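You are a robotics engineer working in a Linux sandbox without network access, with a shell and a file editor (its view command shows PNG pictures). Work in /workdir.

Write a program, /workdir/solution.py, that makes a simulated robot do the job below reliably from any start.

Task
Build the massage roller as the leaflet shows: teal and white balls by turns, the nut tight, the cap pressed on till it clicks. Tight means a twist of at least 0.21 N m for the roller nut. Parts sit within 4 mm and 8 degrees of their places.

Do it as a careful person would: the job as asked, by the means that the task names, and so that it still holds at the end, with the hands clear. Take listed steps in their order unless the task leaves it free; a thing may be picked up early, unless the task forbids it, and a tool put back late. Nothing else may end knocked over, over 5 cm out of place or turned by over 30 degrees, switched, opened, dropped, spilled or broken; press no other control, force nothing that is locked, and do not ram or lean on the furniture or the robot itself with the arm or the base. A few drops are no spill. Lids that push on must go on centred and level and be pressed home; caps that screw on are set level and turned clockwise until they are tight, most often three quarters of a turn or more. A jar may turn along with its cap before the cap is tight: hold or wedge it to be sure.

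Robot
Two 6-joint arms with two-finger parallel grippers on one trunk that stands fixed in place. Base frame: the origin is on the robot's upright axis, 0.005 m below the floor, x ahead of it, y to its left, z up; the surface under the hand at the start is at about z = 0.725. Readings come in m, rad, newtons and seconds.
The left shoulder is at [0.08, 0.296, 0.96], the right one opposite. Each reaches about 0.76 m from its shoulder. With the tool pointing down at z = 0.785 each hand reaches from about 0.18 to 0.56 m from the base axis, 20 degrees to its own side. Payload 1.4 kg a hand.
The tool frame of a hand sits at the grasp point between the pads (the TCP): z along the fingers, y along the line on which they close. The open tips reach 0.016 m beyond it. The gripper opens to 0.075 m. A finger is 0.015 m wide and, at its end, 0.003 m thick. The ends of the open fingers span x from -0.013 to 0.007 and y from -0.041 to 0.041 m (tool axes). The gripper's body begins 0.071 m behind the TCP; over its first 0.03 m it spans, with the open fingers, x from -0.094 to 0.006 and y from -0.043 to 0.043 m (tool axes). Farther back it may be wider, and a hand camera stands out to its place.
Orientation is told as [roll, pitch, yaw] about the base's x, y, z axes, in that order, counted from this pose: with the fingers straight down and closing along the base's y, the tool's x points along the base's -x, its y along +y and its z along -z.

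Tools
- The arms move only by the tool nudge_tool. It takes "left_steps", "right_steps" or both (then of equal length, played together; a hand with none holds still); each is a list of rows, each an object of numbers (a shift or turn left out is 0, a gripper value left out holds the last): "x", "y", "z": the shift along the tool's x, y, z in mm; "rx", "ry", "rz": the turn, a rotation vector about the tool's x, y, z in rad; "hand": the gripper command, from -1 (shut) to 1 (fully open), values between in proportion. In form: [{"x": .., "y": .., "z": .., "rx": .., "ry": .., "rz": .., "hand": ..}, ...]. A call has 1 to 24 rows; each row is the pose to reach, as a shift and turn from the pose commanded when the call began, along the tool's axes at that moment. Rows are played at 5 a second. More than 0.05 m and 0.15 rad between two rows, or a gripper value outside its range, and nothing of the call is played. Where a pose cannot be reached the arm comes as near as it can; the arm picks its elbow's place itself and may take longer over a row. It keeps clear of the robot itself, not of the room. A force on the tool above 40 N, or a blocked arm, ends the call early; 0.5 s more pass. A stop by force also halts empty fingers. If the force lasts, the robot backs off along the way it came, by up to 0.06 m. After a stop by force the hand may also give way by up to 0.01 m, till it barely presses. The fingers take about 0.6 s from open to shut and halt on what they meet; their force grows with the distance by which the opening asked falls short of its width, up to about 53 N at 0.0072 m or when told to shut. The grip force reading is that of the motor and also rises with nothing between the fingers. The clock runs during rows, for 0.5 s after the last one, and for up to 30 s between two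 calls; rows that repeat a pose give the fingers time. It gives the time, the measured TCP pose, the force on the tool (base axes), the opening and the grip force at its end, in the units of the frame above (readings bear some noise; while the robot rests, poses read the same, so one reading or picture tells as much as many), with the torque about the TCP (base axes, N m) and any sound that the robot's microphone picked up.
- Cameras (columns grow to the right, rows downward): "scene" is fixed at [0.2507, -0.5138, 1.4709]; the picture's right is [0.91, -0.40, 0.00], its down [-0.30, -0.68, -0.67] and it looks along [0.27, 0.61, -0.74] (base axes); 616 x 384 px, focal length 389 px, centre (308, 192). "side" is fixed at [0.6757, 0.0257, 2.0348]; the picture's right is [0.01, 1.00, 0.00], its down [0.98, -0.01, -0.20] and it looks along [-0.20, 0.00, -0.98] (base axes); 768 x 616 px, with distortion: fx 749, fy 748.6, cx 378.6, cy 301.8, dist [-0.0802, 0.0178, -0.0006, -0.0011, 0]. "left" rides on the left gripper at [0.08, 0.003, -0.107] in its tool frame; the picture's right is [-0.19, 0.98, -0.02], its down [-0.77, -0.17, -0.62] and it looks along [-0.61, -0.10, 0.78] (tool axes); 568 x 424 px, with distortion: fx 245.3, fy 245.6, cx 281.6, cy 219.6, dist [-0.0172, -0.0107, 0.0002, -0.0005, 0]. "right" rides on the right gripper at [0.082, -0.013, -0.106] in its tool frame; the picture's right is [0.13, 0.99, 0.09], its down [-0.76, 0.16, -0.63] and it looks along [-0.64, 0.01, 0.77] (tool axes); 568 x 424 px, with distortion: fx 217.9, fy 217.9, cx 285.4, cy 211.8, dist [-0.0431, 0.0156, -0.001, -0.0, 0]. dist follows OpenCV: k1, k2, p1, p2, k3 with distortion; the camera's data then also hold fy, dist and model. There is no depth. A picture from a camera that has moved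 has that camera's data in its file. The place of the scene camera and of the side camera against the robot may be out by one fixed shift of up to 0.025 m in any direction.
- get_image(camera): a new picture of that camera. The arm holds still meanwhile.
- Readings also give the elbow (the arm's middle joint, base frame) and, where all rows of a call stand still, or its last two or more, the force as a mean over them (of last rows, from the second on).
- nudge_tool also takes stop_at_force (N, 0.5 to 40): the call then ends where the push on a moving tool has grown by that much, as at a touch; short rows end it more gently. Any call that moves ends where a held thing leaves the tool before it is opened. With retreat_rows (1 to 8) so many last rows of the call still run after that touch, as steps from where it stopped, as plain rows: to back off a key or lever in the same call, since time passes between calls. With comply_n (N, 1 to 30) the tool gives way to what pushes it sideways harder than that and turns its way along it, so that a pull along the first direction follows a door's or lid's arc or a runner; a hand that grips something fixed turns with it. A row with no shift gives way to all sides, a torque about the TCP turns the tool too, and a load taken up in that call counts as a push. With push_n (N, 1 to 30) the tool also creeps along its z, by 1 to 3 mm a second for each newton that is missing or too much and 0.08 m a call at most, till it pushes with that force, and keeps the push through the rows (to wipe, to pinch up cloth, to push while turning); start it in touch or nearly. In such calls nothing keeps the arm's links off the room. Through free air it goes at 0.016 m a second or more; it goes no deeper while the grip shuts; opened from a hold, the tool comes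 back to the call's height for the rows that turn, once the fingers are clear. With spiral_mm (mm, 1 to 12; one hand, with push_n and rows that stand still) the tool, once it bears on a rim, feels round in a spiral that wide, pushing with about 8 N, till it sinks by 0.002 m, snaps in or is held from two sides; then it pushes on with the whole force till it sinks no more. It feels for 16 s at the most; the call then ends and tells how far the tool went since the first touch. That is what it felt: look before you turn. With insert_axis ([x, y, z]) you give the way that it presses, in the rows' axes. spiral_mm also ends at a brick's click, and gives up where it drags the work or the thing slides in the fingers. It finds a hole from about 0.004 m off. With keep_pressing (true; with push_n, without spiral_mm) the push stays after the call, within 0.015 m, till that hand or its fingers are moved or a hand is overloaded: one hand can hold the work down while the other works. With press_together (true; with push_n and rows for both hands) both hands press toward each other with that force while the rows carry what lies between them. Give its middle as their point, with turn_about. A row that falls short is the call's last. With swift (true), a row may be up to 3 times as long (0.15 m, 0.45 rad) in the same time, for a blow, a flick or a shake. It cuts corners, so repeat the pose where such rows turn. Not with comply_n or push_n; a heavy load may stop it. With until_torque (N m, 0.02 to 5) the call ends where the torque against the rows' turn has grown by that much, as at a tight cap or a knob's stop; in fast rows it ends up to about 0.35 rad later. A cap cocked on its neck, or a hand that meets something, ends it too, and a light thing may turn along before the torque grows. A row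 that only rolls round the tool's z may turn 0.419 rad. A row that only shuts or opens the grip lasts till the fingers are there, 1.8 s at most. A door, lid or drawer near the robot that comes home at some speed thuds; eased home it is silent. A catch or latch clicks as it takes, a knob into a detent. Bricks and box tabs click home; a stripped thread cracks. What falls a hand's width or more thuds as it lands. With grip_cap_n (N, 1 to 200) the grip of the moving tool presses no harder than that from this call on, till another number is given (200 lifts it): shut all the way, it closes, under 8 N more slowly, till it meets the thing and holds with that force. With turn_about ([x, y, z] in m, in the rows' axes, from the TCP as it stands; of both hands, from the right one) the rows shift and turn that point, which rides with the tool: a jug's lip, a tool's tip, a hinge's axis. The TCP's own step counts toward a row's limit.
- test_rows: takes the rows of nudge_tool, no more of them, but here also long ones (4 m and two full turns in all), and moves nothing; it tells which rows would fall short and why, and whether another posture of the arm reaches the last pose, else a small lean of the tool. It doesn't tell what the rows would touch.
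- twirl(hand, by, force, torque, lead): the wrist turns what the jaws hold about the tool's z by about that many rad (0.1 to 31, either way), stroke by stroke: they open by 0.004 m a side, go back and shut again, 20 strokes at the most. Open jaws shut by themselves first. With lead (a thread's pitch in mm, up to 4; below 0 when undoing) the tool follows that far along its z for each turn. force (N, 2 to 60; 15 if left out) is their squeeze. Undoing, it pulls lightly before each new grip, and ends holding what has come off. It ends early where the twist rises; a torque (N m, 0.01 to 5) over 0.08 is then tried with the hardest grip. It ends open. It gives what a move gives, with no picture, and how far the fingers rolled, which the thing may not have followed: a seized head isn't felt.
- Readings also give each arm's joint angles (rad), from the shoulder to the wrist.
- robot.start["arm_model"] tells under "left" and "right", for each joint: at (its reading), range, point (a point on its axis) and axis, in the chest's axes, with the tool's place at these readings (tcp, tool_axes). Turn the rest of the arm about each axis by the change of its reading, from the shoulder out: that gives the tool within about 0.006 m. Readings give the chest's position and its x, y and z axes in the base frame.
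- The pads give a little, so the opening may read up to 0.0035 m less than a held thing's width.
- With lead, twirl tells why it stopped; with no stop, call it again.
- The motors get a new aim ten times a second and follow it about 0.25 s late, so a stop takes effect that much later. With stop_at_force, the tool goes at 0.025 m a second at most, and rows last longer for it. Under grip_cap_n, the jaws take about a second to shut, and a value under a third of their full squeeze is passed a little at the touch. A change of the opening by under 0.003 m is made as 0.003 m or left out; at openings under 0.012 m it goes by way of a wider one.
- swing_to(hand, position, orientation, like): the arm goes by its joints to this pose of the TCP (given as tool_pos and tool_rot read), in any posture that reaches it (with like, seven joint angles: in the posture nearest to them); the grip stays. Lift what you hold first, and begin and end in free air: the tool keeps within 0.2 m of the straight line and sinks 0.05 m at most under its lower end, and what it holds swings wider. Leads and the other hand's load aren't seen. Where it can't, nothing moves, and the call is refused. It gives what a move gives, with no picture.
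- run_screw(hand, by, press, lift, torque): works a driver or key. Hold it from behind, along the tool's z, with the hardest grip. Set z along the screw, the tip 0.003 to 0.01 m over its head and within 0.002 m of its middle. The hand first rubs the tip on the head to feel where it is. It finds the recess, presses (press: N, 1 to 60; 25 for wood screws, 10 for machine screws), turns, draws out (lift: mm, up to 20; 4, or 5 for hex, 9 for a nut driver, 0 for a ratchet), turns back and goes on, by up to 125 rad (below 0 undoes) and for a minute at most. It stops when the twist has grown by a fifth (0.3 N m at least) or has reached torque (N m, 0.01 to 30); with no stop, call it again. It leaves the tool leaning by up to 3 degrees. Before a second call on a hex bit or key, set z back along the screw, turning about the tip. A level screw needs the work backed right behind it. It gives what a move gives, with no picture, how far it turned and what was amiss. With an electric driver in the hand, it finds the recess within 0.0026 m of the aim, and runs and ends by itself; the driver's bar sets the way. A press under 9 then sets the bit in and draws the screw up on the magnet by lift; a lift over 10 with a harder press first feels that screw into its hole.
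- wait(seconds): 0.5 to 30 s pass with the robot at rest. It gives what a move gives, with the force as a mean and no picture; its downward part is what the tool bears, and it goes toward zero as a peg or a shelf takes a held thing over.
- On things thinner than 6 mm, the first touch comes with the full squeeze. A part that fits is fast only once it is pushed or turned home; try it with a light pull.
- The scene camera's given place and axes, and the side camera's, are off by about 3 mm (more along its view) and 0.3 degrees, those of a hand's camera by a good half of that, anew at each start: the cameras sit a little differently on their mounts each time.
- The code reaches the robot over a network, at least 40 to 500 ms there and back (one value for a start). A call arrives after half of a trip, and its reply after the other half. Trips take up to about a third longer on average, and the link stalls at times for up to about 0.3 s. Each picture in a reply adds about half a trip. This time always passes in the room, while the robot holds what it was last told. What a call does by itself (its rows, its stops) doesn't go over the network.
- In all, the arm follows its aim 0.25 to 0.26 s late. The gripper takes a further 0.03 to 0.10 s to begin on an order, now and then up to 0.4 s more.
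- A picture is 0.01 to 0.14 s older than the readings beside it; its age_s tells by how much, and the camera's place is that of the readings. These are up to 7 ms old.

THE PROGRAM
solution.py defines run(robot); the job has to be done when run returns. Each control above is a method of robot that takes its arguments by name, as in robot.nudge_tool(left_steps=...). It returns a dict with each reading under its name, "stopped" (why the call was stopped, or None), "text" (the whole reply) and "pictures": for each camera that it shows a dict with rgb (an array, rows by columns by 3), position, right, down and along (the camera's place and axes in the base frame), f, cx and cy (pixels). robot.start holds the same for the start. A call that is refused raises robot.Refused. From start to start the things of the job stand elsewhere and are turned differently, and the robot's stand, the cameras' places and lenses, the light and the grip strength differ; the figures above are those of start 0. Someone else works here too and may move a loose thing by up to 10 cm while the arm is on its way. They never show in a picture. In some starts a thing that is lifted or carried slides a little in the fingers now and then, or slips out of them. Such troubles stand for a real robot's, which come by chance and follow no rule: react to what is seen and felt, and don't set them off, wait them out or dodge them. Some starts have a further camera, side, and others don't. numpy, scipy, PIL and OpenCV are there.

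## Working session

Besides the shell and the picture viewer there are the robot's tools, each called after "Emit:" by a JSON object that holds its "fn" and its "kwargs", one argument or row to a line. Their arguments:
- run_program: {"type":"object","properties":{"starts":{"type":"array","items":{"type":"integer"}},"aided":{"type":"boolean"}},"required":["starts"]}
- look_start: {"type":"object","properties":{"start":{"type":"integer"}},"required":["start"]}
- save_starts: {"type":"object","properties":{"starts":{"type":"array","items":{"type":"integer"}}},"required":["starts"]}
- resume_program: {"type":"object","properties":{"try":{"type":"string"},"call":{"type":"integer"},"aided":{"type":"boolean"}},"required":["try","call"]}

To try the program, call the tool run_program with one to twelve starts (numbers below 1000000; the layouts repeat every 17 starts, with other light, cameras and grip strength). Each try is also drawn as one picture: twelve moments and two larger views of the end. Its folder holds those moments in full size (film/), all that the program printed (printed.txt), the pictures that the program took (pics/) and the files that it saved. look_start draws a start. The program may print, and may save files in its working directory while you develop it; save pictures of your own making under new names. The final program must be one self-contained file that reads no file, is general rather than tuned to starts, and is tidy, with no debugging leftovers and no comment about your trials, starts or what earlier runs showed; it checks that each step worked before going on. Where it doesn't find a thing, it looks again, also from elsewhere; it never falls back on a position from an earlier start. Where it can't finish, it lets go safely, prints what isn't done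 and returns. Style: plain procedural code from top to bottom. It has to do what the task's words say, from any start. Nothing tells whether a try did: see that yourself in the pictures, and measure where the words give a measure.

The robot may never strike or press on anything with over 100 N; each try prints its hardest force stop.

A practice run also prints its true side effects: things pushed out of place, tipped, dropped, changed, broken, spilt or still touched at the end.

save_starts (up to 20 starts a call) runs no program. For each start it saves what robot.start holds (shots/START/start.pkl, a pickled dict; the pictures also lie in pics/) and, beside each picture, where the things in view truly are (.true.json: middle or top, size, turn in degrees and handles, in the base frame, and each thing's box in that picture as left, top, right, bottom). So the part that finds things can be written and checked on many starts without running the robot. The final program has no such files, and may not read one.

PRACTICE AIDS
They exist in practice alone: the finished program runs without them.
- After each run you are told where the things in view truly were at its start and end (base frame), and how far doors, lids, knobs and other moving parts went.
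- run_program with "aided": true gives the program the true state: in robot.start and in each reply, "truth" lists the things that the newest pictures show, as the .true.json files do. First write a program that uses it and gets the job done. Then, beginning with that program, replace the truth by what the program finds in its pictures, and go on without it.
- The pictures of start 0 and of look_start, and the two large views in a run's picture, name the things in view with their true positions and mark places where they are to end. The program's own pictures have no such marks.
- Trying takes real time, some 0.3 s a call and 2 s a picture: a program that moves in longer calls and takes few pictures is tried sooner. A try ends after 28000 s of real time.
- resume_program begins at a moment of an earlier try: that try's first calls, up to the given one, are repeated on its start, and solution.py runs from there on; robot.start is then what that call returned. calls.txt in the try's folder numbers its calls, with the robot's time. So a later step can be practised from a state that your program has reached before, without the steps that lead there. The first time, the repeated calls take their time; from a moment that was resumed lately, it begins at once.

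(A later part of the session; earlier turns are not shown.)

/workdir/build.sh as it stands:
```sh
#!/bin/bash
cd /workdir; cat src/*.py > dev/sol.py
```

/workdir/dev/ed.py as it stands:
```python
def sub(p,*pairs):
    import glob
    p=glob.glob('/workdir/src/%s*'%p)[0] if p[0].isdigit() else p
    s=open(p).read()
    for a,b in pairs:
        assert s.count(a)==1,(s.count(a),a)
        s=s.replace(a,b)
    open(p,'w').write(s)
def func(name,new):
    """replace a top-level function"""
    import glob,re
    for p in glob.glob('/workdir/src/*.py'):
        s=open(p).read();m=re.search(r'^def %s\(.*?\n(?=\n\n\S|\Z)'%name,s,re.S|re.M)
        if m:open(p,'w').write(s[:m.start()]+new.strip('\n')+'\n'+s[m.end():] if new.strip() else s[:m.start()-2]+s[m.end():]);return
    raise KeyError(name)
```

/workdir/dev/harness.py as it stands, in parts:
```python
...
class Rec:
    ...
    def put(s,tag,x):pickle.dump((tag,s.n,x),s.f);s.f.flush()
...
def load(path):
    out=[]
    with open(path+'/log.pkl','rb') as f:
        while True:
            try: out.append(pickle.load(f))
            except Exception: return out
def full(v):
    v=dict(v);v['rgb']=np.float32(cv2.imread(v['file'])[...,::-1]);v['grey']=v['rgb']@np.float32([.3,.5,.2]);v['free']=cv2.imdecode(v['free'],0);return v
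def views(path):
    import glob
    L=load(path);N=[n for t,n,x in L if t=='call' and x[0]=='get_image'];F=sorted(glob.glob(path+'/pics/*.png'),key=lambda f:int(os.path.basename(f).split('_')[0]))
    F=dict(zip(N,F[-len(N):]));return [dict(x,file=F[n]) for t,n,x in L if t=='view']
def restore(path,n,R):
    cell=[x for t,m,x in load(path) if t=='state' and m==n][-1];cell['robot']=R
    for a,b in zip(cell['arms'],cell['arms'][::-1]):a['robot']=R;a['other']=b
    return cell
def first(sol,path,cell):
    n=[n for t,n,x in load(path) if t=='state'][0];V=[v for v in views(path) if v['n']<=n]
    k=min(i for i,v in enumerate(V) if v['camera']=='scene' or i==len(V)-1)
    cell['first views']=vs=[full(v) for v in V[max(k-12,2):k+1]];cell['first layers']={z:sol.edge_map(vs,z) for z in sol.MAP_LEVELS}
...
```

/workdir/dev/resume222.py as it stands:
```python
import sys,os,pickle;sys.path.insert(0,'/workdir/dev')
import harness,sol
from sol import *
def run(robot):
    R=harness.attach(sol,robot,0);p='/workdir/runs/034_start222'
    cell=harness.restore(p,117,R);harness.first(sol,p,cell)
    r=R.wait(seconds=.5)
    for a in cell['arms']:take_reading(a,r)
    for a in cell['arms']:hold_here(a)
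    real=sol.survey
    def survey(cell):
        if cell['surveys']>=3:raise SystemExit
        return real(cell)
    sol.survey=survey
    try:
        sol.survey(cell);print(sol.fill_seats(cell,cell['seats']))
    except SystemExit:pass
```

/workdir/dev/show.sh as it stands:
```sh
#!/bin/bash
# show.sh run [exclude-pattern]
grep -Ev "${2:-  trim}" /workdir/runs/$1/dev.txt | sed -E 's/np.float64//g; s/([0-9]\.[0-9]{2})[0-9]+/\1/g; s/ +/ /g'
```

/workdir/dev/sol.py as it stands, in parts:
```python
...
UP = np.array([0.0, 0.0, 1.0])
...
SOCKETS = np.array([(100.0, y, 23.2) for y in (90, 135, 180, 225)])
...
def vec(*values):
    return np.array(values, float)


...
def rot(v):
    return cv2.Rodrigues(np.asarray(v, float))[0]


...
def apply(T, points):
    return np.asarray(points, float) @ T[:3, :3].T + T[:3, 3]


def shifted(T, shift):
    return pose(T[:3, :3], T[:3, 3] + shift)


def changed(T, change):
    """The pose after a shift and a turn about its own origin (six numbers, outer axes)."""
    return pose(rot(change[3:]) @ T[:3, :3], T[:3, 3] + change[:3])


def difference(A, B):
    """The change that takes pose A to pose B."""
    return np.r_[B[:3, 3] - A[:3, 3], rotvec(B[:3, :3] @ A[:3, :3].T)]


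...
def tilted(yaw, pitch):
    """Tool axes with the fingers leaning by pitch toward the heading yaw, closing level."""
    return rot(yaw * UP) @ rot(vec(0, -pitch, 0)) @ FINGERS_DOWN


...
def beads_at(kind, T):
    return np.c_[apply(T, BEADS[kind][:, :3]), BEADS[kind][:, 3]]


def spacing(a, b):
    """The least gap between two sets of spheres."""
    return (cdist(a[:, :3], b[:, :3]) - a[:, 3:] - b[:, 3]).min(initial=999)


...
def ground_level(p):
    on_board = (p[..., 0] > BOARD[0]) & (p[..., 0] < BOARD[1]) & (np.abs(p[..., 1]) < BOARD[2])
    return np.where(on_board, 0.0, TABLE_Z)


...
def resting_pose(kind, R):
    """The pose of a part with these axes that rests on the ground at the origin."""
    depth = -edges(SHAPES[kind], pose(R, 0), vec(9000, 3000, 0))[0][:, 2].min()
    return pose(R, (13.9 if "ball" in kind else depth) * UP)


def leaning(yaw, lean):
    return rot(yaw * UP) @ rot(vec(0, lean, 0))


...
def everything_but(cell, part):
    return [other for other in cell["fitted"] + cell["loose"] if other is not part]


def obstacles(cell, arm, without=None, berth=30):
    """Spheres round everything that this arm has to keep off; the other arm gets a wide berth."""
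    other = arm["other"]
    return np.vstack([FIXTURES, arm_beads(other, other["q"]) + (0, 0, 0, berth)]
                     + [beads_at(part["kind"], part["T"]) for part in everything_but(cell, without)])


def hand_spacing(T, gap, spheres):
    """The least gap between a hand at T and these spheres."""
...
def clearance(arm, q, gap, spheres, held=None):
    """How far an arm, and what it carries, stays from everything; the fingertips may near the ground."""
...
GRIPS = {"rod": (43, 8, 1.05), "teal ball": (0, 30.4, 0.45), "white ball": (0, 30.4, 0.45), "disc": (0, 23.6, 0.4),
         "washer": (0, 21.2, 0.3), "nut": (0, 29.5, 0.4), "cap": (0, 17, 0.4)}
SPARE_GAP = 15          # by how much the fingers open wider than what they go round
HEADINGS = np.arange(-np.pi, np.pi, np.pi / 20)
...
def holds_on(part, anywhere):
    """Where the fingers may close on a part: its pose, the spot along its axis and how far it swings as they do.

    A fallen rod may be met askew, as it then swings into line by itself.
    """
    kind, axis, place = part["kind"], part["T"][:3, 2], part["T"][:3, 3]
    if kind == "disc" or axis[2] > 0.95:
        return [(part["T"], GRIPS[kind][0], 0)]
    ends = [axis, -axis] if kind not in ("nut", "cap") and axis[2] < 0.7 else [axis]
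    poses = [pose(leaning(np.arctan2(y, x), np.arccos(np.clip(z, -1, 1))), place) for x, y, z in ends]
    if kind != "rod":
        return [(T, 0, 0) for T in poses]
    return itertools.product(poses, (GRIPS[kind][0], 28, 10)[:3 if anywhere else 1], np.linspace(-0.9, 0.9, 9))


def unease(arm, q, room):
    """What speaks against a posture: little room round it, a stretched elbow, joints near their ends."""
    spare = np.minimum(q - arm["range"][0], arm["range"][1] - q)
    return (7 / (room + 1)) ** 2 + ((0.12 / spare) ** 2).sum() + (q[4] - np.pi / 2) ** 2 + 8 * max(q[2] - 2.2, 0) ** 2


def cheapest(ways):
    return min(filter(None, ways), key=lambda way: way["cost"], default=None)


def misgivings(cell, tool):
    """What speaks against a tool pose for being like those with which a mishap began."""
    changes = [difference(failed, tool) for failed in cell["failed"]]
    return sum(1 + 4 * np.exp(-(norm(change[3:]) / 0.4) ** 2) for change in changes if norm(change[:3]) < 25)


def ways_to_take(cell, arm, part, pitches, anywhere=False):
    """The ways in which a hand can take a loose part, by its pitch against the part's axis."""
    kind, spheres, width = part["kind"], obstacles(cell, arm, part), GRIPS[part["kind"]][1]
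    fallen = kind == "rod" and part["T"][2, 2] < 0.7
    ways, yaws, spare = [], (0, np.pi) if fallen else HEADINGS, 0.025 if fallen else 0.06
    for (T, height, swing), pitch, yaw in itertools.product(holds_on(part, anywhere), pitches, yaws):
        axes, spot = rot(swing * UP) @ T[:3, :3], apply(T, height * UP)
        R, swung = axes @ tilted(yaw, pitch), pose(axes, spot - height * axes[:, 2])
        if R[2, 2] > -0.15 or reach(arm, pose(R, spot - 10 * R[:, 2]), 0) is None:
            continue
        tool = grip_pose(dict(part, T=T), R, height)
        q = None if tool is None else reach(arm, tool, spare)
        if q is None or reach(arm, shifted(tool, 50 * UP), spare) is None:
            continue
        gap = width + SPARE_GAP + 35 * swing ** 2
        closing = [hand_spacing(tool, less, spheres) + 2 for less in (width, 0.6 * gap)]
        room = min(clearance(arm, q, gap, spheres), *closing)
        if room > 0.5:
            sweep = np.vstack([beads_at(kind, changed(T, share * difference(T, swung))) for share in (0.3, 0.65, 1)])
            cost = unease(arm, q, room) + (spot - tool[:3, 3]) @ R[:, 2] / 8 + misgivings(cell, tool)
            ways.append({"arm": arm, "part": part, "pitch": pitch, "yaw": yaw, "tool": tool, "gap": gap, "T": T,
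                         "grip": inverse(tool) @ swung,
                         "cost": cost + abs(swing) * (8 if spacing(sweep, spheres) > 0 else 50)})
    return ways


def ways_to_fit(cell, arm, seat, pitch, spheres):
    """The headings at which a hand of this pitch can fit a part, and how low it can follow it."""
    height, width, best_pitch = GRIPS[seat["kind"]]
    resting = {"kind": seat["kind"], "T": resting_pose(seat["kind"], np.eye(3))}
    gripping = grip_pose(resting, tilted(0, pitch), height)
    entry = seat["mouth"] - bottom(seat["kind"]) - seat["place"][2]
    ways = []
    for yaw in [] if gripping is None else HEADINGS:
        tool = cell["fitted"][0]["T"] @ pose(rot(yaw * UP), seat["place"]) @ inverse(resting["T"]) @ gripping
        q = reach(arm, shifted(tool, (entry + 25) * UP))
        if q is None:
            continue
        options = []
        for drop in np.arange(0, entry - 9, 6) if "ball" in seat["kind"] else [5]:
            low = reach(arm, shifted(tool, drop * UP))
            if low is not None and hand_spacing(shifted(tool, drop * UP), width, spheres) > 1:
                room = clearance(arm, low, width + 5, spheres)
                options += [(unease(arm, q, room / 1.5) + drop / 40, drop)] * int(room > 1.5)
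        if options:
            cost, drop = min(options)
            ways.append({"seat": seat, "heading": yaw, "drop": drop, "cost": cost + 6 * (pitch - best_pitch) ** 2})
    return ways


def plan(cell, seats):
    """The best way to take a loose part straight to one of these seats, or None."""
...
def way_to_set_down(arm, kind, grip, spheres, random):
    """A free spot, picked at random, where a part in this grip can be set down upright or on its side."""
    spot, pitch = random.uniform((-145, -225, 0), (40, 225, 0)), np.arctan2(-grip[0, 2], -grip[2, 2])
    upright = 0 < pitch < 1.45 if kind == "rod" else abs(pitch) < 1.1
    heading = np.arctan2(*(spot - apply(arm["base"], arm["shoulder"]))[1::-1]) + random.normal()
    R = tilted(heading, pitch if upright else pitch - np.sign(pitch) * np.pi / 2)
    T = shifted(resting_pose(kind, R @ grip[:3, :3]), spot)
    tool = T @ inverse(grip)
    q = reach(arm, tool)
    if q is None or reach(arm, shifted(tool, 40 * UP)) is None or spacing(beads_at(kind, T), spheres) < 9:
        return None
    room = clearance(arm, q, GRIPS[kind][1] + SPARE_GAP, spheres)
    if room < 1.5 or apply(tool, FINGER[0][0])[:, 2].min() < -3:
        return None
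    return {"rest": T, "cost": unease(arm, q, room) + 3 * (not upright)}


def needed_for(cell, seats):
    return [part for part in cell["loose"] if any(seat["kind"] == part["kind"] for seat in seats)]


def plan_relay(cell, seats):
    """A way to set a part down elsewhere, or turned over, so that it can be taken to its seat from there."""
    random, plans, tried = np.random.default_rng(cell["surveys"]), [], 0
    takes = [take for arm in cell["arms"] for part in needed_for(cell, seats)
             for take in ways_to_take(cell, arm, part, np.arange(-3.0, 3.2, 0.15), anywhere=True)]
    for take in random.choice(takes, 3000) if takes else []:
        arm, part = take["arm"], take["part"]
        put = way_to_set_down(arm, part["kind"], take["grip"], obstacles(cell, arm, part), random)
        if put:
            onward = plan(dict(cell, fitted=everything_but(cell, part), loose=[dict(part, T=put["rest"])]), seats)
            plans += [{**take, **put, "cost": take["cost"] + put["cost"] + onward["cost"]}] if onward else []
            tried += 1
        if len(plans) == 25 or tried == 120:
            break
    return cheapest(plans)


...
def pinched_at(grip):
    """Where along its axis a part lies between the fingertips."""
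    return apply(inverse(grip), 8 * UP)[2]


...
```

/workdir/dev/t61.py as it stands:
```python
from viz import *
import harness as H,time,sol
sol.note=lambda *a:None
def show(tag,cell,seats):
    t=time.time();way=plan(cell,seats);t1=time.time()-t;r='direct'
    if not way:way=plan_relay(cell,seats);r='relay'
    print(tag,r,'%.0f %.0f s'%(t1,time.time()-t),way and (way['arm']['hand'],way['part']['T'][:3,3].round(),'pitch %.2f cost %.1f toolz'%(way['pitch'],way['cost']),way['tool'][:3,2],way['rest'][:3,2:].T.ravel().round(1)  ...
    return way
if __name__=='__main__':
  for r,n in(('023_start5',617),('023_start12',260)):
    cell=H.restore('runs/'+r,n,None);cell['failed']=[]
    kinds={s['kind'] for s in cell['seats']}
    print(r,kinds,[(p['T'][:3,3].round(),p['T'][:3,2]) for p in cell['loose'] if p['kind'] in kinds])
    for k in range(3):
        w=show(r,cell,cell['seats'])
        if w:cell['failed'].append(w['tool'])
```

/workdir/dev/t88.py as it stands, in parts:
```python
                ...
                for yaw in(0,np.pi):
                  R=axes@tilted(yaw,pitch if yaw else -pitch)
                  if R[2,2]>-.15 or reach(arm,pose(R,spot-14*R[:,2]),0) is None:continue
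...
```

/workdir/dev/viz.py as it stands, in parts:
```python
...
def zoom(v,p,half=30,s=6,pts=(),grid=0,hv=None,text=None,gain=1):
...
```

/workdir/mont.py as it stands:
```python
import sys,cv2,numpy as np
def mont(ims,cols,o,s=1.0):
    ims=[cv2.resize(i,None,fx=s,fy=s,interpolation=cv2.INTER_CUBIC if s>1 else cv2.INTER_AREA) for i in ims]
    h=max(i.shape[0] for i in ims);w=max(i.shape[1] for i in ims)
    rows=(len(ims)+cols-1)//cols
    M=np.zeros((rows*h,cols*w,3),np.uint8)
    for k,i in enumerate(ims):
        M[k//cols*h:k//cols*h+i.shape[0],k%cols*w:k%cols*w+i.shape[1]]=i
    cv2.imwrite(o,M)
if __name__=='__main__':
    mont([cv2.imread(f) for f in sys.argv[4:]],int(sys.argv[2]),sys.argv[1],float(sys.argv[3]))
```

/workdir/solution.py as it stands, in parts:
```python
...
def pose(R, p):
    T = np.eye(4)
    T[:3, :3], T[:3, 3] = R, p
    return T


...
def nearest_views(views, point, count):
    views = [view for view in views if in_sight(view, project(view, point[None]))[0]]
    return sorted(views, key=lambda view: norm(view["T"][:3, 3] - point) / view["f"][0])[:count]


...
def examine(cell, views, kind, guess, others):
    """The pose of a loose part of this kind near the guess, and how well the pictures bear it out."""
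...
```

```bash
cd /workdir && sed -i 's/pitch if yaw else -pitch/-pitch if yaw else pitch/' dev/t88.py && time python dev/t88.py
```

```text
031_start4 343 [[175.0, 61.0, -1.0], [176.0, 167.0, 0.0]]
  left [-502.  381.  231.]
     [175. 106.  -0.] room -58.9 swing 0.9 lean 1.21 hand -5.1 [100. 135.  16.  10.] links -8.8 cam [ 64. 211. -38.  21.]
     [175. 114.  -0.] room -54.2 swing 0.9 lean 1.18 hand -4.6 [100. 135.  16.  10.] links -5.9 cam [ 63. 219. -33.  21.]
     [175. 122.  -0.] room -49.5 swing 0.9 lean 1.15 hand -4.4 [100. 135.  16.  10.] links -0.3 cam [ 63. 228. -29.  21.]
     [176. 130.   0.] room -49.4 swing 0.9 lean 1.15 hand -6.3 [100. 135.  16.  10.] links -2.6 cam [ 63. 236. -28.  21.]
     [176. 138.   0.] room -44.7 swing 0.9 lean 1.12 hand -2.7 [100. 135.  16.  10.] links -6.7 cam [ 62. 244. -24.  21.]
     [176. 146.   0.] room -36.6 swing 0.9 lean 1.12 hand 3.7 [100. 180.  16.  10.] links -8.1 cam [ 62. 252. -24.  21.]
     [176. 154.   0.] room -31.9 swing 0.9 lean 1.09 hand 3.8 [100. 180.  16.  10.] links -5.5 cam [ 62. 261. -19.  21.]
     [176. 162.   0.] room -31.8 swing 0.9 lean 1.09 hand 1.6 [100. 180.  16.  10.] links -0.9 cam [ 62. 269. -19.  21.]
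  right [-468. -229.  237.]
     [175.  66.  -1.] room -21.2 swing -0.9 lean 0.98 hand 17.1 [100.  90.  16.  10.] links -19.0 cam [ 54. -33.  -0.  21.]
     [175.  74.  -1.] room -25.8 swing -0.9 lean 1.01 hand 9.7 [100.  90.  16.  10.] links -14.6 cam [ 55. -25.  -5.  21.]
     [175.  82.  -0.] room -30.7 swing -0.9 lean 1.04 hand 2.0 [100.  90.  16.  10.] links -21.2 cam [ 55. -16. -10.  21.]
     [175.  90.  -0.] room -35.3 swing -0.9 lean 1.07 hand -3.0 [100.  90.  16.  10.] links -27.2 cam [ 55.  -8. -14.  21.]
     [175.  98.  -0.] room -35.2 swing -0.9 lean 1.07 hand -0.7 [100.  90.  16.  10.] links -33.2 cam [ 55.  -0. -14.  21.]
     [175. 106.  -0.] room -39.8 swing -0.9 lean 1.10 hand -0.4 [100.  90.  16.  10.] links -39.0 cam [ 56.   8. -19.  21.]
     [175. 114.  -0.] room -44.6 swing -0.9 lean 1.13 hand -0.3 [100.  90.  16.  10.] links -44.6 cam [ 56.  16. -23.  21.]
     [175. 122.  -0.] room -49.1 swing -0.9 lean 1.16 hand -0.5 [100.  90.  16.  10.] links -46.0 cam [ 57.  25. -28.  21.]
     [176. 130.   0.] room -58.1 swing -0.9 lean 1.22 hand -3.5 [100.  90.  16.  10.] links -44.1 cam [ 59.  34. -37.  21.]
     [176. 138.   0.] room -67.3 swing -0.9 lean 1.28 hand -9.1 [100. 135.  16.  10.] links -44.6 cam [ 61.  44. -46.  21.]
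031_start110 346 [[197.0, 170.0, 1.0], [92.0, 160.0, 7.0]]
  left [-545.  -56.  227.]
     [ 97. 160.   7.] room -2.8 swing 0.3 lean 0.79 hand -2.9 [100. 180.  16.  10.] links -2.6 cam [-48. 116.  36.  21.]
     [104. 161.   6.] room -3.1 swing 0.2 lean 0.91 hand -3.1 [100. 180.  16.  10.] links -0.8 cam [-46. 130.  18.  21.]
     [112. 162.   6.] room -2.6 swing 0.2 lean 0.88 hand -2.6 [100. 135.  16.  10.] links 0.3 cam [-38. 131.  22.  21.]
     [120. 163.   5.] room -5.3 swing 0.2 lean 0.91 hand -5.3 [100. 135.  16.  10.] links 1.7 cam [-31. 132.  18.  21.]
     [128. 163.   5.] room -7.9 swing 0.3 lean 0.94 hand -2.8 [100. 135.  16.  10.] links 1.3 cam [-20. 117.  13.  21.]
     [136. 164.   4.] room -17.3 swing 0.3 lean 1.00 hand -1.3 [100. 135.  16.  10.] links 8.5 cam [-12. 118.   4.  21.]
     [144. 165.   4.] room -22.1 swing 0.3 lean 1.03 hand 0.8 [100. 135.  16.  10.] links 16.1 cam [ -5. 118.  -1.  21.]
     [152. 166.   3.] room -46.3 swing 0.3 lean 1.15 hand -5.1 [100. 135.  16.  10.] links 29.1 cam [ 11. 122. -25.  21.]
  right [-111. -472.  230.]
     [ 97. 160.   7.] room -7.9 swing 0.6 lean 0.88 hand -7.9 [100. 135.  16.  10.] links -6.8 cam [-21.  57.  23.  21.]
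     [104. 161.   6.] room -9.1 swing 0.5 lean 0.94 hand -9.1 [100. 135.  16.  10.] links -5.8 cam [-23.  70.  14.  21.]
     [112. 162.   6.] room -6.5 swing 0.6 lean 0.88 hand -6.4 [100. 135.  16.  10.] links -6.0 cam [-5. 58. 23. 21.]
     [120. 163.   5.] room -9.1 swing 0.9 lean 0.82 hand -9.1 [100. 180.  16.  10.] links -8.5 cam [39. 30. 32. 21.]
     [128. 163.   5.] room -3.4 swing 0.9 lean 0.82 hand -3.4 [100. 180.  16.  10.] links -2.3 cam [47. 31. 32. 21.]
     [136. 164.   4.] room -3.9 swing 0.9 lean 0.85 hand 2.2 [100. 180.  16.  10.] links -3.9 cam [54. 30. 27. 21.]
     [144. 165.   4.] room -1.3 swing 0.9 lean 0.85 hand 7.5 [100. 135.  16.  10.] links -1.3 cam [62. 31. 27. 21.]
     [152. 166.   3.] room -0.9 swing 0.9 lean 0.88 hand 9.1 [100. 135.  16.  10.] links -0.4 cam [70. 31. 22. 21.]
     [160. 166.   3.] room -11.5 swing 0.9 lean 0.91 hand 8.3 [100. 135.  16.  10.] links 4.2 cam [80. 35. 12. 21.]
     [168. 167.   2.] room -14.2 swing 0.8 lean 0.94 hand 11.2 [100. 135.  16.  10.] links -1.6 cam [75. 44.  7. 21.]
     [176. 168.   2.] room -19.0 swing 0.8 lean 0.97 hand 12.1 [100. 135.  16.  10.] links -0.0 cam [82. 44.  2. 21.]
     [184. 169.   1.] room -24.3 swing 0.8 lean 1.00 hand 12.8 [100. 135.  16.  10.] links -1.1 cam [90. 45. -3. 21.]
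     [192. 169.   1.] room -30.7 swing 0.8 lean 1.03 hand 13.1 [100. 135.  16.  10.] links 0.4 cam [98. 45. -8. 21.]
035_start222 30 [[192.0, 208.0, 4.0], [88.0, 188.0, 7.0]]
  left [-505.  333.  229.]
     [ 93. 188.   6.] room 0.4 swing -0.7 lean 0.94 hand 0.5 [110. 206.   9.   4.] links 16.0 cam [-38. 274.  15.  21.]
     [101. 190.   6.] room -5.3 swing -0.7 lean 0.97 hand -5.4 [110. 206.   9.   4.] links 16.8 cam [-31. 275.  10.  21.]
     [108. 192.   6.] room -4.5 swing -0.9 lean 0.82 hand -4.6 [125. 210.   7.   4.] links 49.5 cam [ -2. 300.  33.  21.]
     [116. 193.   6.] room -5.3 swing 0.4 lean 0.91 hand -4.3 [110. 206.   9.   4.] links 9.0 cam [-19. 115.  19.  21.]
     [124. 195.   5.] room -2.2 swing 0.3 lean 0.82 hand -2.2 [121. 209.   8.   4.] links 23.9 cam [-17. 131.  33.  21.]
     [132. 196.   5.] room -1.0 swing 0.3 lean 0.88 hand -1.0 [128. 212.   7.   4.] links 25.2 cam [-11. 132.  24.  21.]
     [140. 198.   5.] room 0.1 swing 0.2 lean 0.85 hand 0.1 [118. 208.   8.   4.] links 24.7 cam [ -8. 149.  28.  21.]
     [148. 199.   5.] room 1.1 swing 0.2 lean 0.88 hand 1.1 [125. 210.   7.   4.] links 28.3 cam [ -1. 150.  23.  21.]
     [155. 201.   5.] room -0.9 swing 0.0 lean 0.85 hand -0.8 [135. 214.   6.   4.] links 5.1 cam [  5. 183.  22.  21.]
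     [163. 202.   4.] room -0.7 swing -0.1 lean 0.85 hand -0.6 [146. 218.   4.   4.] links -0.5 cam [ 11. 199.  22.  21.]
     [171. 204.   4.] room -2.4 swing -0.5 lean 0.88 hand -2.4 [167. 225.   1.   4.] links 25.5 cam [ 30. 260.  17.  21.]
     [179. 206.   4.] room -1.4 swing -0.5 lean 0.91 hand -1.4 [174. 227.   0.   4.] links 19.7 cam [ 37. 262.  12.  21.]
     [187. 207.   4.] room -9.9 swing -0.5 lean 0.97 hand -0.6 [181. 230.  -1.   4.] links 12.9 cam [ 45. 264.   3.  21.]
  right [-486. -267.  227.]
     [ 93. 188.   6.] room -40.8 swing 0.6 lean 1.15 hand -6.4 [100. 180.  16.  10.] links 2.6 cam [ -5.  72. -20.  21.]
     [101. 190.   6.] room -50.1 swing 0.4 lean 1.21 hand -6.7 [100. 180.  16.  10.] links 17.0 cam [-17.  96. -29.  21.]
035_start222 30 [[107.0, 205.0, 10.0], [206.0, 238.0, -4.0]]
  left [-505.  333.  229.]
     [111. 206.   9.] room -2.3 swing -0.1 lean 0.66 hand -2.4 [110. 192.   6.   4.] links 18.4 cam [-34. 185.  58.  21.]
     [119. 209.   8.] room -1.9 swing 0.0 lean 0.72 hand -1.9 [117. 193.   6.   4.] links 16.1 cam [-26. 172.  49.  21.]
     [126. 211.   7.] room -1.3 swing -0.3 lean 0.66 hand -1.3 [132. 196.   5.   4.] links 7.1 cam [-21. 219.  58.  21.]
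     [134. 214.   6.] room -0.2 swing -0.3 lean 0.69 hand -0.2 [140. 198.   5.   4.] links 3.2 cam [-15. 222.  53.  21.]
     [142. 216.   5.] room 0.6 swing -0.1 lean 0.75 hand 0.6 [132. 196.   5.   4.] links 1.7 cam [ -9. 194.  44.  21.]
     [149. 219.   4.] room -0.6 swing -0.4 lean 0.78 hand -0.6 [155. 201.   5.   4.] links 1.9 cam [  0. 241.  33.  21.]
     [157. 221.   3.] room -0.1 swing -0.4 lean 0.84 hand -0.1 [166. 203.   4.   4.] links 3.8 cam [  6. 244.  23.  21.]
     [164. 224.   2.] room 1.0 swing -0.4 lean 0.84 hand 1.0 [173. 204.   4.   4.] links 10.3 cam [ 13. 247.  23.  21.]
     [172. 226.   1.] room 2.0 swing -0.4 lean 0.84 hand 2.1 [180. 206.   4.   4.] links 17.0 cam [ 20. 249.  23.  21.]
     [179. 229.  -0.] room 3.2 swing -0.4 lean 0.87 hand 3.2 [188. 207.   4.   4.] links 23.0 cam [ 26. 252.  18.  21.]
     [187. 231.  -1.] room -1.2 swing -0.5 lean 0.90 hand 3.8 [188. 207.   4.   4.] links 25.6 cam [ 36. 270.  13.  21.]
     [194. 234.  -2.] room -9.3 swing -0.4 lean 0.96 hand 7.8 [188. 207.   4.   4.] links 15.0 cam [ 39. 257.   4.  21.]
     [202. 236.  -3.] room -14.3 swing -0.4 lean 0.99 hand 10.0 [188. 207.   4.   4.] links 11.5 cam [ 46. 260.  -1.  21.]
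  right [-486. -267.  227.]
real	0m36.848s
user	0m36.678s
sys	0m0.044s
```

```bash
cd /workdir && cp dev/sol.py dev/sol_old.py && cat > dev/t89.py <<'E'
from viz import *
import harness as H,sol,collections
sol.note=lambda *a:0
cell=H.restore('runs/031_start5',485,None);seats=cell['seats'];part=needed_for(cell,seats)[0]
for a in cell['arms']:a['offset']=np.zeros(6)
print([s['place'] for s in seats])
takes=[t for arm in cell['arms'] for t in ways_to_take(cell,arm,part,np.arange(-3,3.2,.15),True)]
rng=np.random.default_rng(0)
for t in takes:
    sp=obstacles(cell,t['arm'],part);P=[p for p in (way_to_set_down(t['arm'],'rod',t['grip'],sp,rng) for _ in range(300)) if p]
    on=[plan(dict(cell,fitted=everything_but(cell,part),loose=[dict(part,T=p['rest'])]),seats) is not None for p in P[:6]]
    print(t['arm']['hand'],vec(t['pitch'],t['yaw'],t['gap'],t['cost'],pinched_at(t['grip'])),len(P),on)
print(plan_relay(cell,seats) is not None)
E
time python dev/t89.py; cat dev/t77.py
```

```text
[array([20.7, 20.7, 66. ])]
left [-0.75  3.14 51.35  9.75 41.82] 0 []
left [-0.6   3.14 38.95 12.12 41.69] 0 []
left [-0.75  3.14 51.35  9.74 28.22] 0 []
left [-0.6   3.14 38.95  8.64 28.4 ] 0 []
left [-0.6   3.14 38.95  7.5   7.67] 0 []
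left [ 2.55  0.   51.35  9.4  10.28] 0 []
left [ 2.55  0.   38.95 11.78 10.28] 0 []
right [-0.75  3.14 51.35  9.79 41.82] 0 []
right [-0.6   3.14 51.35 10.71 41.69] 0 []
right [-0.75  3.14 23.    8.43 41.82] 0 []
right [-0.6   3.14 23.    8.31 41.69] 0 []
right [-0.75  3.14 24.77  9.41 41.82] 0 []
right [-0.6   3.14 24.77  7.06 41.69] 0 []
right [-0.6   3.14 30.09  7.65 41.69] 0 []
right [-0.75  3.14 38.95  8.34 28.22] 0 []
right [-0.6   3.14 23.    8.14 28.4 ] 0 []
right [-0.6   3.14 24.77  9.72 28.4 ] 0 []
right [-0.6   3.14 30.09 13.94 28.4 ] 0 []
right [-0.6   3.14 38.95 13.75  7.67] 0 []
right [ 2.55  0.   38.95 11.7  10.28] 0 []
False
from t61 import *
# coverage of fallen rods
for r in sys.argv[2:]:
    L=H.load('runs/'+r);S=[n for t,n,x in L if t=='state'];rng=np.random.default_rng(1);res=[];bad=[];t0=time.time()
    for k in range(int(sys.argv[1])):
        cell=H.restore('runs/'+r,S[k%3],None);cell['failed']=[]
        rods=[p for p in cell['loose'] if p['kind']=='rod'];rod=rods[rng.integers(len(rods))]
        cell['loose']=[p for p in cell['loose'] if p['kind']!='rod']
        while 1:
            a=rng.uniform(0,6.28);R=leaning(a+rng.normal(0,.3),np.pi/2);p=rod['T'][:3,3]*(1,1,0)+rot(a*UP)@(rng.normal(55,12),rng.normal(0,15),0)
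            part={'kind':'rod','T':shifted(resting_pose('rod',R),p+ground_level(p)*UP)}
            if p[0]>145:
                d=R[:,2]*-np.sign(R[0,2])
                if (p+50*d)[0]<145:part['T']=shifted(resting_pose('rod',leaning(np.arctan2(d[1],d[0]),np.pi/2-8/(53+(p[0]-145)/-d[0]))),p-8*UP)
            if p[0]<185 and spacing(beads_at('rod',part['T']),obstacles(cell,cell['arms'][0]))>0:break
        cell['loose'].append(part)
        W=[w for arm in cell['arms'] for w in ways_to_take(cell,arm,part,np.arange(-3,3.2,.15),True)]
        good=[w for w in W if w['cost']<20]
        res.append([any(f(w) for w in X) for X in(W,good) for f in(lambda w:abs(w['swing'])<.01 and w['height']>40,lambda w:abs(w['swing'])<.01,lambda w:abs(w['swing'])<.5,lambda w:w['height']>40,lambda w:1)])
        if not W:bad.append((*p[:2].round().astype(int).tolist(),int(np.degrees(np.arctan(R[1,2]/R[0,2])))))
    print(r,np.mean(res,0),bad,'%.0f s'%(time.time()-t0),flush=True)
real	0m11.057s
user	0m10.913s
sys	0m0.055s
```

```bash
cd /workdir && python - <<'E'
import sys;sys.path.insert(0,'dev')
from ed import *
sub('65',
('''    return itertools.product(poses, (GRIPS[kind][0], 28, 10)[:3 if anywhere else 1], np.linspace(-0.9, 0.9, 9))''',
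 '''    return itertools.product(poses, np.linspace(GRIPS[kind][0], 5, 5 if anywhere else 1), np.linspace(-0.9, 0.9, 9))'''),
('''    """The ways in which a hand can take a loose part, by its pitch against the part's axis."""
    kind, spheres, width = part["kind"], obstacles(cell, arm, part), GRIPS[part["kind"]][1]
    fallen = kind == "rod" and part["T"][2, 2] < 0.7
    ways, yaws, spare = [], (0, np.pi) if fallen else HEADINGS, 0.025 if fallen else 0.06
''','''    """The ways in which a hand can take a loose part, by its pitch against the part's axis.

    A fallen rod may lie where the fingers can open but little, and brush past what is next to it.
    """
    kind, spheres, width = part["kind"], obstacles(cell, arm, part), GRIPS[part["kind"]][1]
    fallen = kind == "rod" and part["T"][2, 2] < 0.7
    ways, yaws, spare = [], (0, np.pi) if fallen else HEADINGS, 0.025 if fallen else 0.06
    squeezes = [(SPARE_GAP, 0, 0), (6, 0, 4), (5, 3, 25)][:3 if fallen else 1]     # opening to spare, overlap, cost
'''),
('''        gap = width + SPARE_GAP + 35 * swing ** 2
        closing = [hand_spacing(tool, less, spheres) + 2 for less in (width, 0.6 * gap)]
        room = min(clearance(arm, q, gap, spheres), *closing)
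        if room > 0.5:
            sweep = np.vstack([beads_at(kind, changed(T, share * difference(T, swung))) for share in (0.3, 0.65, 1)])
            cost = unease(arm, q, room) + (spot - tool[:3, 3]) @ R[:, 2] / 8 + misgivings(cell, tool)
''','''        options = []
        for opening, overlap, cost in squeezes:
            gap, cores = width + opening + 35 * swing ** 2, spheres - (0, 0, 0, overlap)
            closing = [hand_spacing(tool, less, cores) + 2 for less in (width, 0.6 * gap)]
            room = min(clearance(arm, q, gap, cores), *closing)
            options += [(cost + unease(arm, q, room), gap)] * int(room > 0.5)
        if options:
            cost, gap = min(options)
            sweep = np.vstack([beads_at(kind, changed(T, share * difference(T, swung))) for share in (0.3, 0.65, 1)])
            cost += (spot - tool[:3, 3]) @ R[:, 2] / 8 + misgivings(cell, tool)
'''),
('''can be set down upright or on its side."""
''','''can be set down upright or on its side.

    A rod may be laid down at a slant, from which it settles.
    """
'''),
('''    R = tilted(heading, pitch if upright else pitch - np.sign(pitch) * np.pi / 2)
    T = shifted(resting_pose(kind, R @ grip[:3, :3]), spot)
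''','''    lean = pitch if upright else pitch - np.sign(pitch) * np.pi / 2
    slant = random.uniform(-0.3, 0.15) if kind == "rod" and not upright else 0
    T, settled = (shifted(resting_pose(kind, tilted(heading, lean + more) @ grip[:3, :3]), spot) for more in (slant, 0))
'''),
('''{"rest": T, "cost": unease(arm, q, room) + 3 * (not upright)}''','''{"rest": T, "settled": settled, "cost": unease(arm, q, room) + 3 * (not upright) + 20 * abs(slant)}'''),
('''np.arange(-3.0, 3.2, 0.15), anywhere=True)]''','''np.arange(-3.0, 3.2, 0.05), anywhere=True)]'''),
('''dict(part, T=put["rest"])''','''dict(part, T=put["settled"])'''))
E
./build.sh; cat > dev/t90.py <<'E'
from viz import *
import harness as H,sol,sol_old,time
from multiprocessing import Pool
sol.note=sol_old.note=lambda *a:0
def solve(m,cell):
    t=time.time();seats=cell['seats'];w=m.plan(cell,seats)
    if w is None or w['cost']>30:w=m.cheapest([w,m.plan_relay(cell,seats)])
    return '%-44s'%((('%s %s gap %.0f cost %.0f'%(w['arm']['hand'],'seat' if 'seat' in w else 'relay%.2f'%w['rest'][2,2],w['gap'],w['cost'])) if w else 'NONE')+' %.0fs'%(time.time()-t))
def one(c):
    cell=H.restore('runs/'+c[0],c[1],None);cell['failed']=[]
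    print(c,solve(sol_old,cell),solve(sol,cell),flush=True)
if __name__=='__main__':Pool(2).map(one,(('031_start4',343),('031_start110',346),('031_start5',485),('035_start222',30),('035_start222',59)),1)
E
time python dev/t90.py
```

```text
('031_start4', 343) NONE 1s                                      NONE 3s                                     
('031_start110', 346) NONE 1s                                      left relay0.20 gap 15 cost 49 18s           
('031_start5', 485) NONE 5s                                      right relay0.19 gap 25 cost 17 20s          
('035_start222', 30) NONE 2s                                      left relay0.15 gap 13 cost 42 22s           
('035_start222', 59) NONE 2s                                      left relay0.24 gap 15 cost 45 22s           
real	0m52.509s
user	1m33.910s
sys	0m0.100s
```

```bash
cd /workdir && cat > dev/t91.py <<'E'
from viz import *
import harness as H,sol,sol_old,time,pickle
from multiprocessing import Pool
sol.note=sol_old.note=lambda *a:0
def make(k):
    rng=np.random.default_rng(k);r='runs/032_start%d'%(200+k%12);L=H.load(r);S=[n for t,n,x in L if t=='state']
    cell=H.restore(r,S[rng.integers(3)],None);cell['failed']=[]
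    rods=[p for p in cell['loose'] if p['kind']=='rod'];rod=rods[rng.integers(len(rods))]
    cell=H.restore(r,S[3],None);cell['failed']=[]
    cell['loose']=[p for p in cell['loose'] if p['kind']!='rod']
    for a in cell['arms']:a['offset']=np.zeros(6)
    low=np.vstack([obstacles(cell,cell['arms'][0]),np.c_[SOCKETS-19*UP,np.full(4,8.5)]])
    while 1:
        a=rng.uniform(0,6.28);R=leaning(a+rng.normal(0,.3),np.pi/2);p=rod['T'][:3,3]*(1,1,0)+rot(a*UP)@(rng.normal(55,12),rng.normal(0,15),0)
        part={'kind':'rod','T':shifted(resting_pose('rod',R),p+ground_level(p)*UP)}
        if p[0]>145:
            d=R[:,2]*-np.sign(R[0,2])
            if (p+50*d)[0]<145:part['T']=shifted(resting_pose('rod',leaning(np.arctan2(d[1],d[0]),np.pi/2-8/(53+(p[0]-145)/-d[0]))),p-8*UP)
        if p[0]<185 and spacing(beads_at('rod',part['T']),low)>0:break
    cell['loose'].append(part);return cell,part
def first_way(m,cell,part,steps):
    for s in steps:
        W=[w for arm in cell['arms'] for w in m.ways_to_take(cell,arm,part,np.arange(-3,3.2,s),True)]
        if W and (min(w['cost'] for w in W)<20 or s==steps[-1]):return min(w['cost'] for w in W)
    return np.inf
def one(k):
    cell,part=make(k);a=first_way(sol_old,cell,part,[.15]);b=a if a<20 else first_way(sol,cell,part,[.15,.05])
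    if a>20:print(k,200+k%12,apply(part['T'],[-53*UP,53*UP]).round().astype(int).tolist(),'%.0f %.0f'%(a,b),flush=True)
    return a,b
if __name__=='__main__':
    R=np.array(Pool(2).map(one,range(int(sys.argv[1])),1));print((R<np.inf).mean(0),(R<20).mean(0))
E
time python dev/t91.py 120
```

```text
8 208 [[77, 211, 4], [170, 161, 4]] inf 10
56 208 [[219, 182, -4], [134, 119, 5]] inf inf
97 201 [[131, 207, 4], [113, 102, 4]] 39 14
[0.98 0.99] [0.97 0.99]
real	1m45.225s
user	3m26.379s
sys	0m0.397s
```

```bash
cd /workdir && sed -i 's/>=3:raise/>=8:raise/' dev/resume222.py && cp dev/resume222.py solution.py
```

```text
(no output)
```

Emit:
{"fn": "resume_program", "kwargs": {
  "try": "033_start222",
  "call": 211
}}

```text
start 222: the program ran to its end; ended at 887 s after 210 calls; force stops 0; side effects: none; picture: runs/036_start222/film.png
truly, at the start (base frame, m): steel rod middle [0.654, 0.15, 0.784], turned -66.0 degrees; steel rod middle [0.647, 0.129, 0.784], turned -80.0 degrees; steel rod middle [0.64, 0.074, 0.784], turned 142.0 degrees; steel rod middle [0.627, 0.031, 0.784], turned 78.0 degrees; massage ball middle [0.538, 0.16, 0.744], turned -144.0 degrees; massage ball middle [0.482, 0.061, 0.744], turned -163.0 degrees; massage ball middle [0.445, 0.114, 0.744], turned -29.0 degrees; massage ball middle [0.501, -0.235, 0.744], turned -28.0 degrees; massage ball middle [0.419, 0.182, 0.744], turned -46.0 degrees; massage ball middle [0.469, -0.266, 0.744], turned -153.0 degrees; massage ball middle [0.338, -0.309, 0.736], turned 124.0 degrees; massage ball middle [0.433, -0.155, 0.744], turned 150.0 degrees; massage ball middle [0.507, -0.141, 0.744], turned 36.0 degrees; massage ball middle [0.319, -0.2, 0.736], turned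 14.0 degrees; massage ball middle [0.416, -0.043, 0.744], turned -64.0 degrees; massage ball middle [0.49, 0.113, 0.744], turned -45.0 degrees
truly, at the end (base frame, m): steel rod middle [0.569, -0.036, 0.796], turned 166.0 degrees; steel rod middle [0.567, -0.077, 0.796], turned 35.0 degrees; steel rod middle [0.528, -0.034, 0.796], turned 123.0 degrees; steel rod middle [0.526, -0.075, 0.796], turned 71.0 degrees; massage ball middle [0.538, 0.16, 0.744], turned -144.0 degrees; massage ball middle [0.482, 0.061, 0.744], turned -163.0 degrees; massage ball middle [0.445, 0.114, 0.744], turned -29.0 degrees; massage ball middle [0.501, -0.235, 0.744], turned -28.0 degrees; massage ball middle [0.419, 0.182, 0.744], turned -46.0 degrees; massage ball middle [0.469, -0.266, 0.744], turned -153.0 degrees; massage ball middle [0.338, -0.309, 0.736], turned 124.0 degrees; massage ball middle [0.433, -0.155, 0.744], turned 150.0 degrees; massage ball middle [0.507, -0.141, 0.744], turned 36.0 degrees; massage ball middle [0.319, -0.2, 0.736], turned 14.0 degrees; massage ball middle [0.416, -0.043, 0.744], turned -64.0 degrees; massage ball middle [0.49, 0.113, 0.744], turned -45.0 degrees
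True
```

```bash
cd /workdir && dev/show.sh 036_start222 '\]   |MARK|SURVEY' | sed -E 's/array//g; s/[()]//g' | cut -c1-200; dev/show.sh 031_start13 'travel|sink|trim|held|base' | sed -E 's/array//g; s/[()]//g' | cut -c1-140 | tail -60
```

```text
[30 471] PLAN 'left', 'rod', [140.92, 197.21, 3.93], 0.01, [ 0.15, -0.95, -0.27, -143.57, -146.67, 17.85], [ 2.4 , 0. , 9. , 0. , 24.45]
[32 506] pick 50 0.53 [0.03 1.68 0.02] 52.72 True
[34 509] pick 28 0.56 [0.48 0.17 0.09] 61.65 True
[41 520] pick 0 0.50 [0.09 0.69 0.05] 44.80 True
[47 527] gap 6.6 [ 1.26 1.7 -4.89]
[48 530] SET DOWN [ 0.15 -0.95 -0.27 -143.57 -146.67 17.85]
[55 545] MISHAP
[87 604] PLAN 'right', 'rod', [-146.27, -139.66, 4.83], 0.01, [ 20.7, -20.7, 66. ], [1.2 , 0. , 0.94, 5. , 3.35]
[89 639] pick 50 0.38 [-0.45 -0.93 0.01] 105.05 True
[91 642] pick 28 0.37 [-0.12 0.02 0. ] 94.44 True
[93 644] pick 0 0.39 [-0.01 -0.46 0. ] 56.46 True
[97 649] gap 6.6 [-2.63 -0.5 1.13]
[107 670] trimmed by [2.96 0.77 2.55] over 6.15 mouth [ 20.54 -21.43 28.35]
[109 670] trimmed by [0. 0. 0.] over 7.86 mouth [ 20.52 -21.34 28.44]
[115 676] entered [-0.62 0.43 -5.95]
[122 684] SITS rod 0.62 [-0.33 0. -0.9 ]
[126 696] PLAN 'left', 'rod', [149.45, 221.36, 4.45], 0.12, [ -0.91, 0.41, 0.05, -126.94, -55.95, 6.59], [-0.6 , 3.14, 9. , 0. , 40.62]
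[128 719] pick 50 0.50 [-1.17 -0.97 -0.19] 48.53 True
[130 721] pick 28 0.63 [1.38 0.87 0.35] 53.61 True
[133 726] pick 0 0.49 [-0.57 0.61 -0.17] 34.62 True
[138 732] gap 6.6 [ 1.78 2.58 -0.81]
[139 734] SET DOWN [ -0.91 0.41 0.05 -126.94 -55.95 6.59]
[147 753] MISHAP
[177 806] PLAN 'right', 'rod', [-128.46, -57.56, 5.53], -0.00, [20.7, 20.7, 66. ], [ 1.05, 0. , -0.47, 5. , 7.15]
[180 843] pick 50 0.40 [ 1.89 2.91 -0. ] 170.60 True
[182 845] pick 28 0.41 [-0.74 0.32 -0.01] 144.23 True
[184 848] pick 0 0.34 [-0.34 0.4 -0.01] 89.98 True
[188 852] gap 6.6 [ 0.05 -2.65 -1.43]
[198 874] trimmed by [1.99 0.03 1.86] over 5.55 mouth [20.79 19.62 28.18]
[204 879] entered [ 0.1 -1.01 -6.99]
[210 886] SITS rod 0.64 [-0.08 -0.55 -1.25]
[533 1382] fallen [115.95 178.97 11.21] [ 0.01 -1. 0.05] 0.44 0.26 0.16
[533 1382] fallen [116.98 178.06 10.06] [ 0.02 -1. 0.03] 0.44 0.28 0.24
[533 1382] fallen [117.26 194.05 8.68] [-0.06 1. 0.01] 0.44 0.24 0.2
[533 1382] fallen [110.5 178.85 14.93] [0. 1. 0.01] 0.43 0.29 0.23
[533 1382] fallen [143.32 162.06 7.65] [-0.04 -1. 0.04] 0.43 0.34 0.04
[533 1382] fallen [110.04 193.36 17.74] [-0.16 0.98 0.13] 0.45 0.34 0.15
[533 1382] fallen [110.02 178.81 14.84] [-0.08 -0.99 0.09] 0.46 0.30 0.23
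[533 1382] fallen [111.19 179.01 13.46] [-0.11 -0.99 0.12] 0.46 0.30 0.20
[533 1382] fallen [110.34 189.88 17.69] [-0.12 0.99 0.09] 0.45 0.36 0.14
[533 1382] fallen [109.38 178.33 19.5 ] [-0.19 0.96 0.18] 0.43 0.30 0.2
[533 1382] fallen [108.29 176.09 20.94] [-0.11 0.99 0.08] 0.46 0.32 0.10
[533 1382] fallen [136.34 155. 15.3 ] [-0.17 0.97 0.19] 0.43 0.27 0.04
[533 1382] fallen [136.11 155.46 15.55] [-0.18 0.96 0.2 ] 0.43 0.27 0.04
[533 1382] fallen [138.64 199.46 12.79] [-0.17 -0.97 0.18] 0.41 0.31 0.0
[533 1382] fallen [130.66 156.42 21.61] [-0.18 -0.96 0.2 ] 0.41 0.23 0.0
[533 1382] fallen [-231.06 -235.71 0.86] [ 0.01 -0.96 0.29] 0.29 0.18 0.0
[533 1382] fallen [109.35 193.04 18.53] [-0.21 0.96 0.2 ] 0.45 0.35 0.18
[533 1382] fallen [110.14 179.39 14.38] [-0.13 -0.98 0.15] 0.46 0.30 0.18
[533 1382] fallen [111.37 178.57 13. ] [-0.17 -0.96 0.2 ] 0.45 0.29 0.20
[533 1382] fallen [103.42 198.04 22.54] [-0.28 -0.91 0.31] 0.46 0.28 0.16
[533 1382] fallen [-230.88 -227.97 6.15] [ 0.01 -0.92 0.4 ] 0.27 0.12 0.0
[533 1382] fallen [131.07 171.86 21.15] [-0.3 -0.9 0.32] 0.42 0.25 0.0
[533 1382] fallen [129.62 166.87 22.77] [-0.24 -0.93 0.26] 0.41 0.25 0.0
[533 1382] fallen [131.75 165.69 20.43] [-0.22 -0.95 0.24] 0.41 0.25 0.0
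[533 1382] fallen [101.33 201.17 20.14] [-0.08 -0.95 0.31] 0.37 0.24 0.07
[533 1382] fallen [104.46 183.75 19.79] [-0.32 0.89 0.33] 0.47 0.27 0.01
[533 1382] fallen [100.73 202.5 23.36] [-0.32 0.89 0.33] 0.41 0.27 0.01
[533 1382] fallen [-230.54 -262.58 16.86] [0.01 0.87 0.5 ] 0.30 0.09 0.0
[533 1382] fallen [-230.54 -262.68 16.97] [0.01 0.87 0.5 ] 0.30 0.09 0.0
[533 1382] SURVEY 11 17 ['di', 110, -120, 15, 1.0, 0.63, 'te', -152, -201, 14, 1.0, 0.89, 'te', -111, -189, 14, 1.0, 0.84, 'te', -51, -145, 
[533 1382] MARK part cpu 2566
[533 1382] PLAN None
[533 1382] MISHAP
[562 1470] no view look_from_above
[562 1470] fallen [118.08 179.53 8.34] [-0.04 1. -0. ] 0.46 0.28 0.03
[562 1470] fallen [118.2 179.5 8.23] [ 0.04 -1. 0. ] 0.46 0.29 0.02
[562 1470] fallen [115.55 184.84 11.01] [ 0.06 0.99 -0.11] 0.45 0.28 0.06
[562 1470] fallen [115.86 179.41 10.79] [-0.1 0.99 0.07] 0.46 0.27 0.01
[562 1470] fallen [116.1 179.69 10.61] [-0.01 1. -0.04] 0.46 0.29 0.02
[562 1470] fallen [116.09 179.1 10.5 ] [-0.09 0.99 0.06] 0.46 0.28 0.01
[562 1470] fallen [112.18 183.65 14.62] [-0.1 -0.98 0.15] 0.47 0.30 0.08
[562 1470] fallen [118.51 179.4 7.86] [-0.05 1. 0.01] 0.45 0.25 0.02
[562 1470] fallen [117.31 178.76 9.16] [ 0.07 -1. -0.03] 0.46 0.28 0.03
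[562 1470] fallen [115.91 180.13 10.66] [-0.01 1. -0.04] 0.46 0.26 0.01
[562 1470] fallen [140.84 193.63 -0.99] [-0.02 1. 0.02] 0.55 0.46 0.0
[562 1470] fallen [113.41 193.33 13.27] [-0.15 0.98 0.13] 0.45 0.32 0.05
[562 1470] fallen [111.9 183.1 14.76] [-0.1 -0.98 0.15] 0.47 0.31 0.07
[562 1470] fallen [111.06 183.47 15.56] [-0.15 -0.97 0.19] 0.47 0.31 0.07
[562 1470] fallen [111.02 183.17 15.66] [-0.14 -0.97 0.19] 0.47 0.31 0.07
[562 1470] fallen [112.84 193.77 13.75] [-0.11 0.99 0.09] 0.45 0.31 0.07
[562 1470] fallen [113.7 194.93 12.91] [-0.17 0.97 0.15] 0.44 0.33 0.09
[562 1470] fallen [118.52 169.5 10.81] [ 0.15 -0.99 0.03] 0.35 0.23 0.04
[562 1470] fallen [108.78 190.96 17.26] [-0.24 0.95 0.19] 0.47 0.32 0.05
[562 1470] fallen [105.12 183.88 21.8 ] [-0.13 -0.98 0.13] 0.49 0.39 0.10
[562 1470] fallen [103.04 188.86 23.43] [-0.13 0.99 0.07] 0.51 0.34 0.06
[562 1470] fallen [ 97.92 189.5 28.32] [-0.2 0.97 0.16] 0.47 0.36 0.14
[562 1470] fallen [103.66 184.69 23.01] [-0.1 -0.99 0.11] 0.48 0.40 0.12
[562 1470] fallen [113.46 194.29 13.18] [-0.21 0.96 0.19] 0.44 0.30 0.07
[562 1470] fallen [ 92.31 210.11 33.89] [-0.23 -0.91 0.34] 0.42 0.23 0.16
[562 1470] SURVEY 12 17 ['di', 110, -120, 15, 1.0, 0.68, 'te', -152, -201, 14, 1.0, 0.87, 'te', -111, -189, 15, 1.0, 0.84, 'te', -64, 292, 6
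```

```bash
cd /workdir && cp old/final_033.py solution.py; cat > dev/t92.py <<'E'
from viz import *
import harness as H,sol,time
sol.note=lambda *a:a[0]=='  fallen' and print('   ',a[1].round(),a[2],vec(*a[3:]))
p='runs/031_start13';V=H.views(p);F={};H.first(sol,p,F);ims=[]
N=[n for t,n,x in H.load(p) if t=='state'];print(N)
for n in N[-3:]:
    cell=H.restore(p,n,None)|F;vs=[H.full(v) for v in V if n-29<v['n']<=n];print(n);best=(0,0)
    for y in (112,157,202):
        T,s=examine(cell,vs,'rod',pose(leaning(np.pi/2,np.pi/2),(100,y,27)),cell['fitted']);print(s)
    c=vec(100,185,25)
    ims+=[zoom(v,c,90,2.4,[apply(T,np.linspace(-53*UP,53*UP,7))],text=(v['n']),gain=1.1,hv=60) for v in nearest_views(vs,c,4)]
mont(ims,4,'v/a.png')
E
time python dev/t92.py
```

```text
[39, 77, 119, 158, 200, 232, 261, 288, 322, 354, 383, 433, 475, 506, 533]
475
0.0
    [ 98. 163.  27.] [-0.03  1.    0.01] [0.58 0.34 0.01]
0.628241557691346
    [100. 176.  26.] [ 0.01  1.   -0.02] [0.57 0.4  0.02]
0.0
506
0.0
0.0
0.0
533
0.0
0.0
0.0
real	0m5.317s
user	0m4.186s
sys	0m0.583s
```

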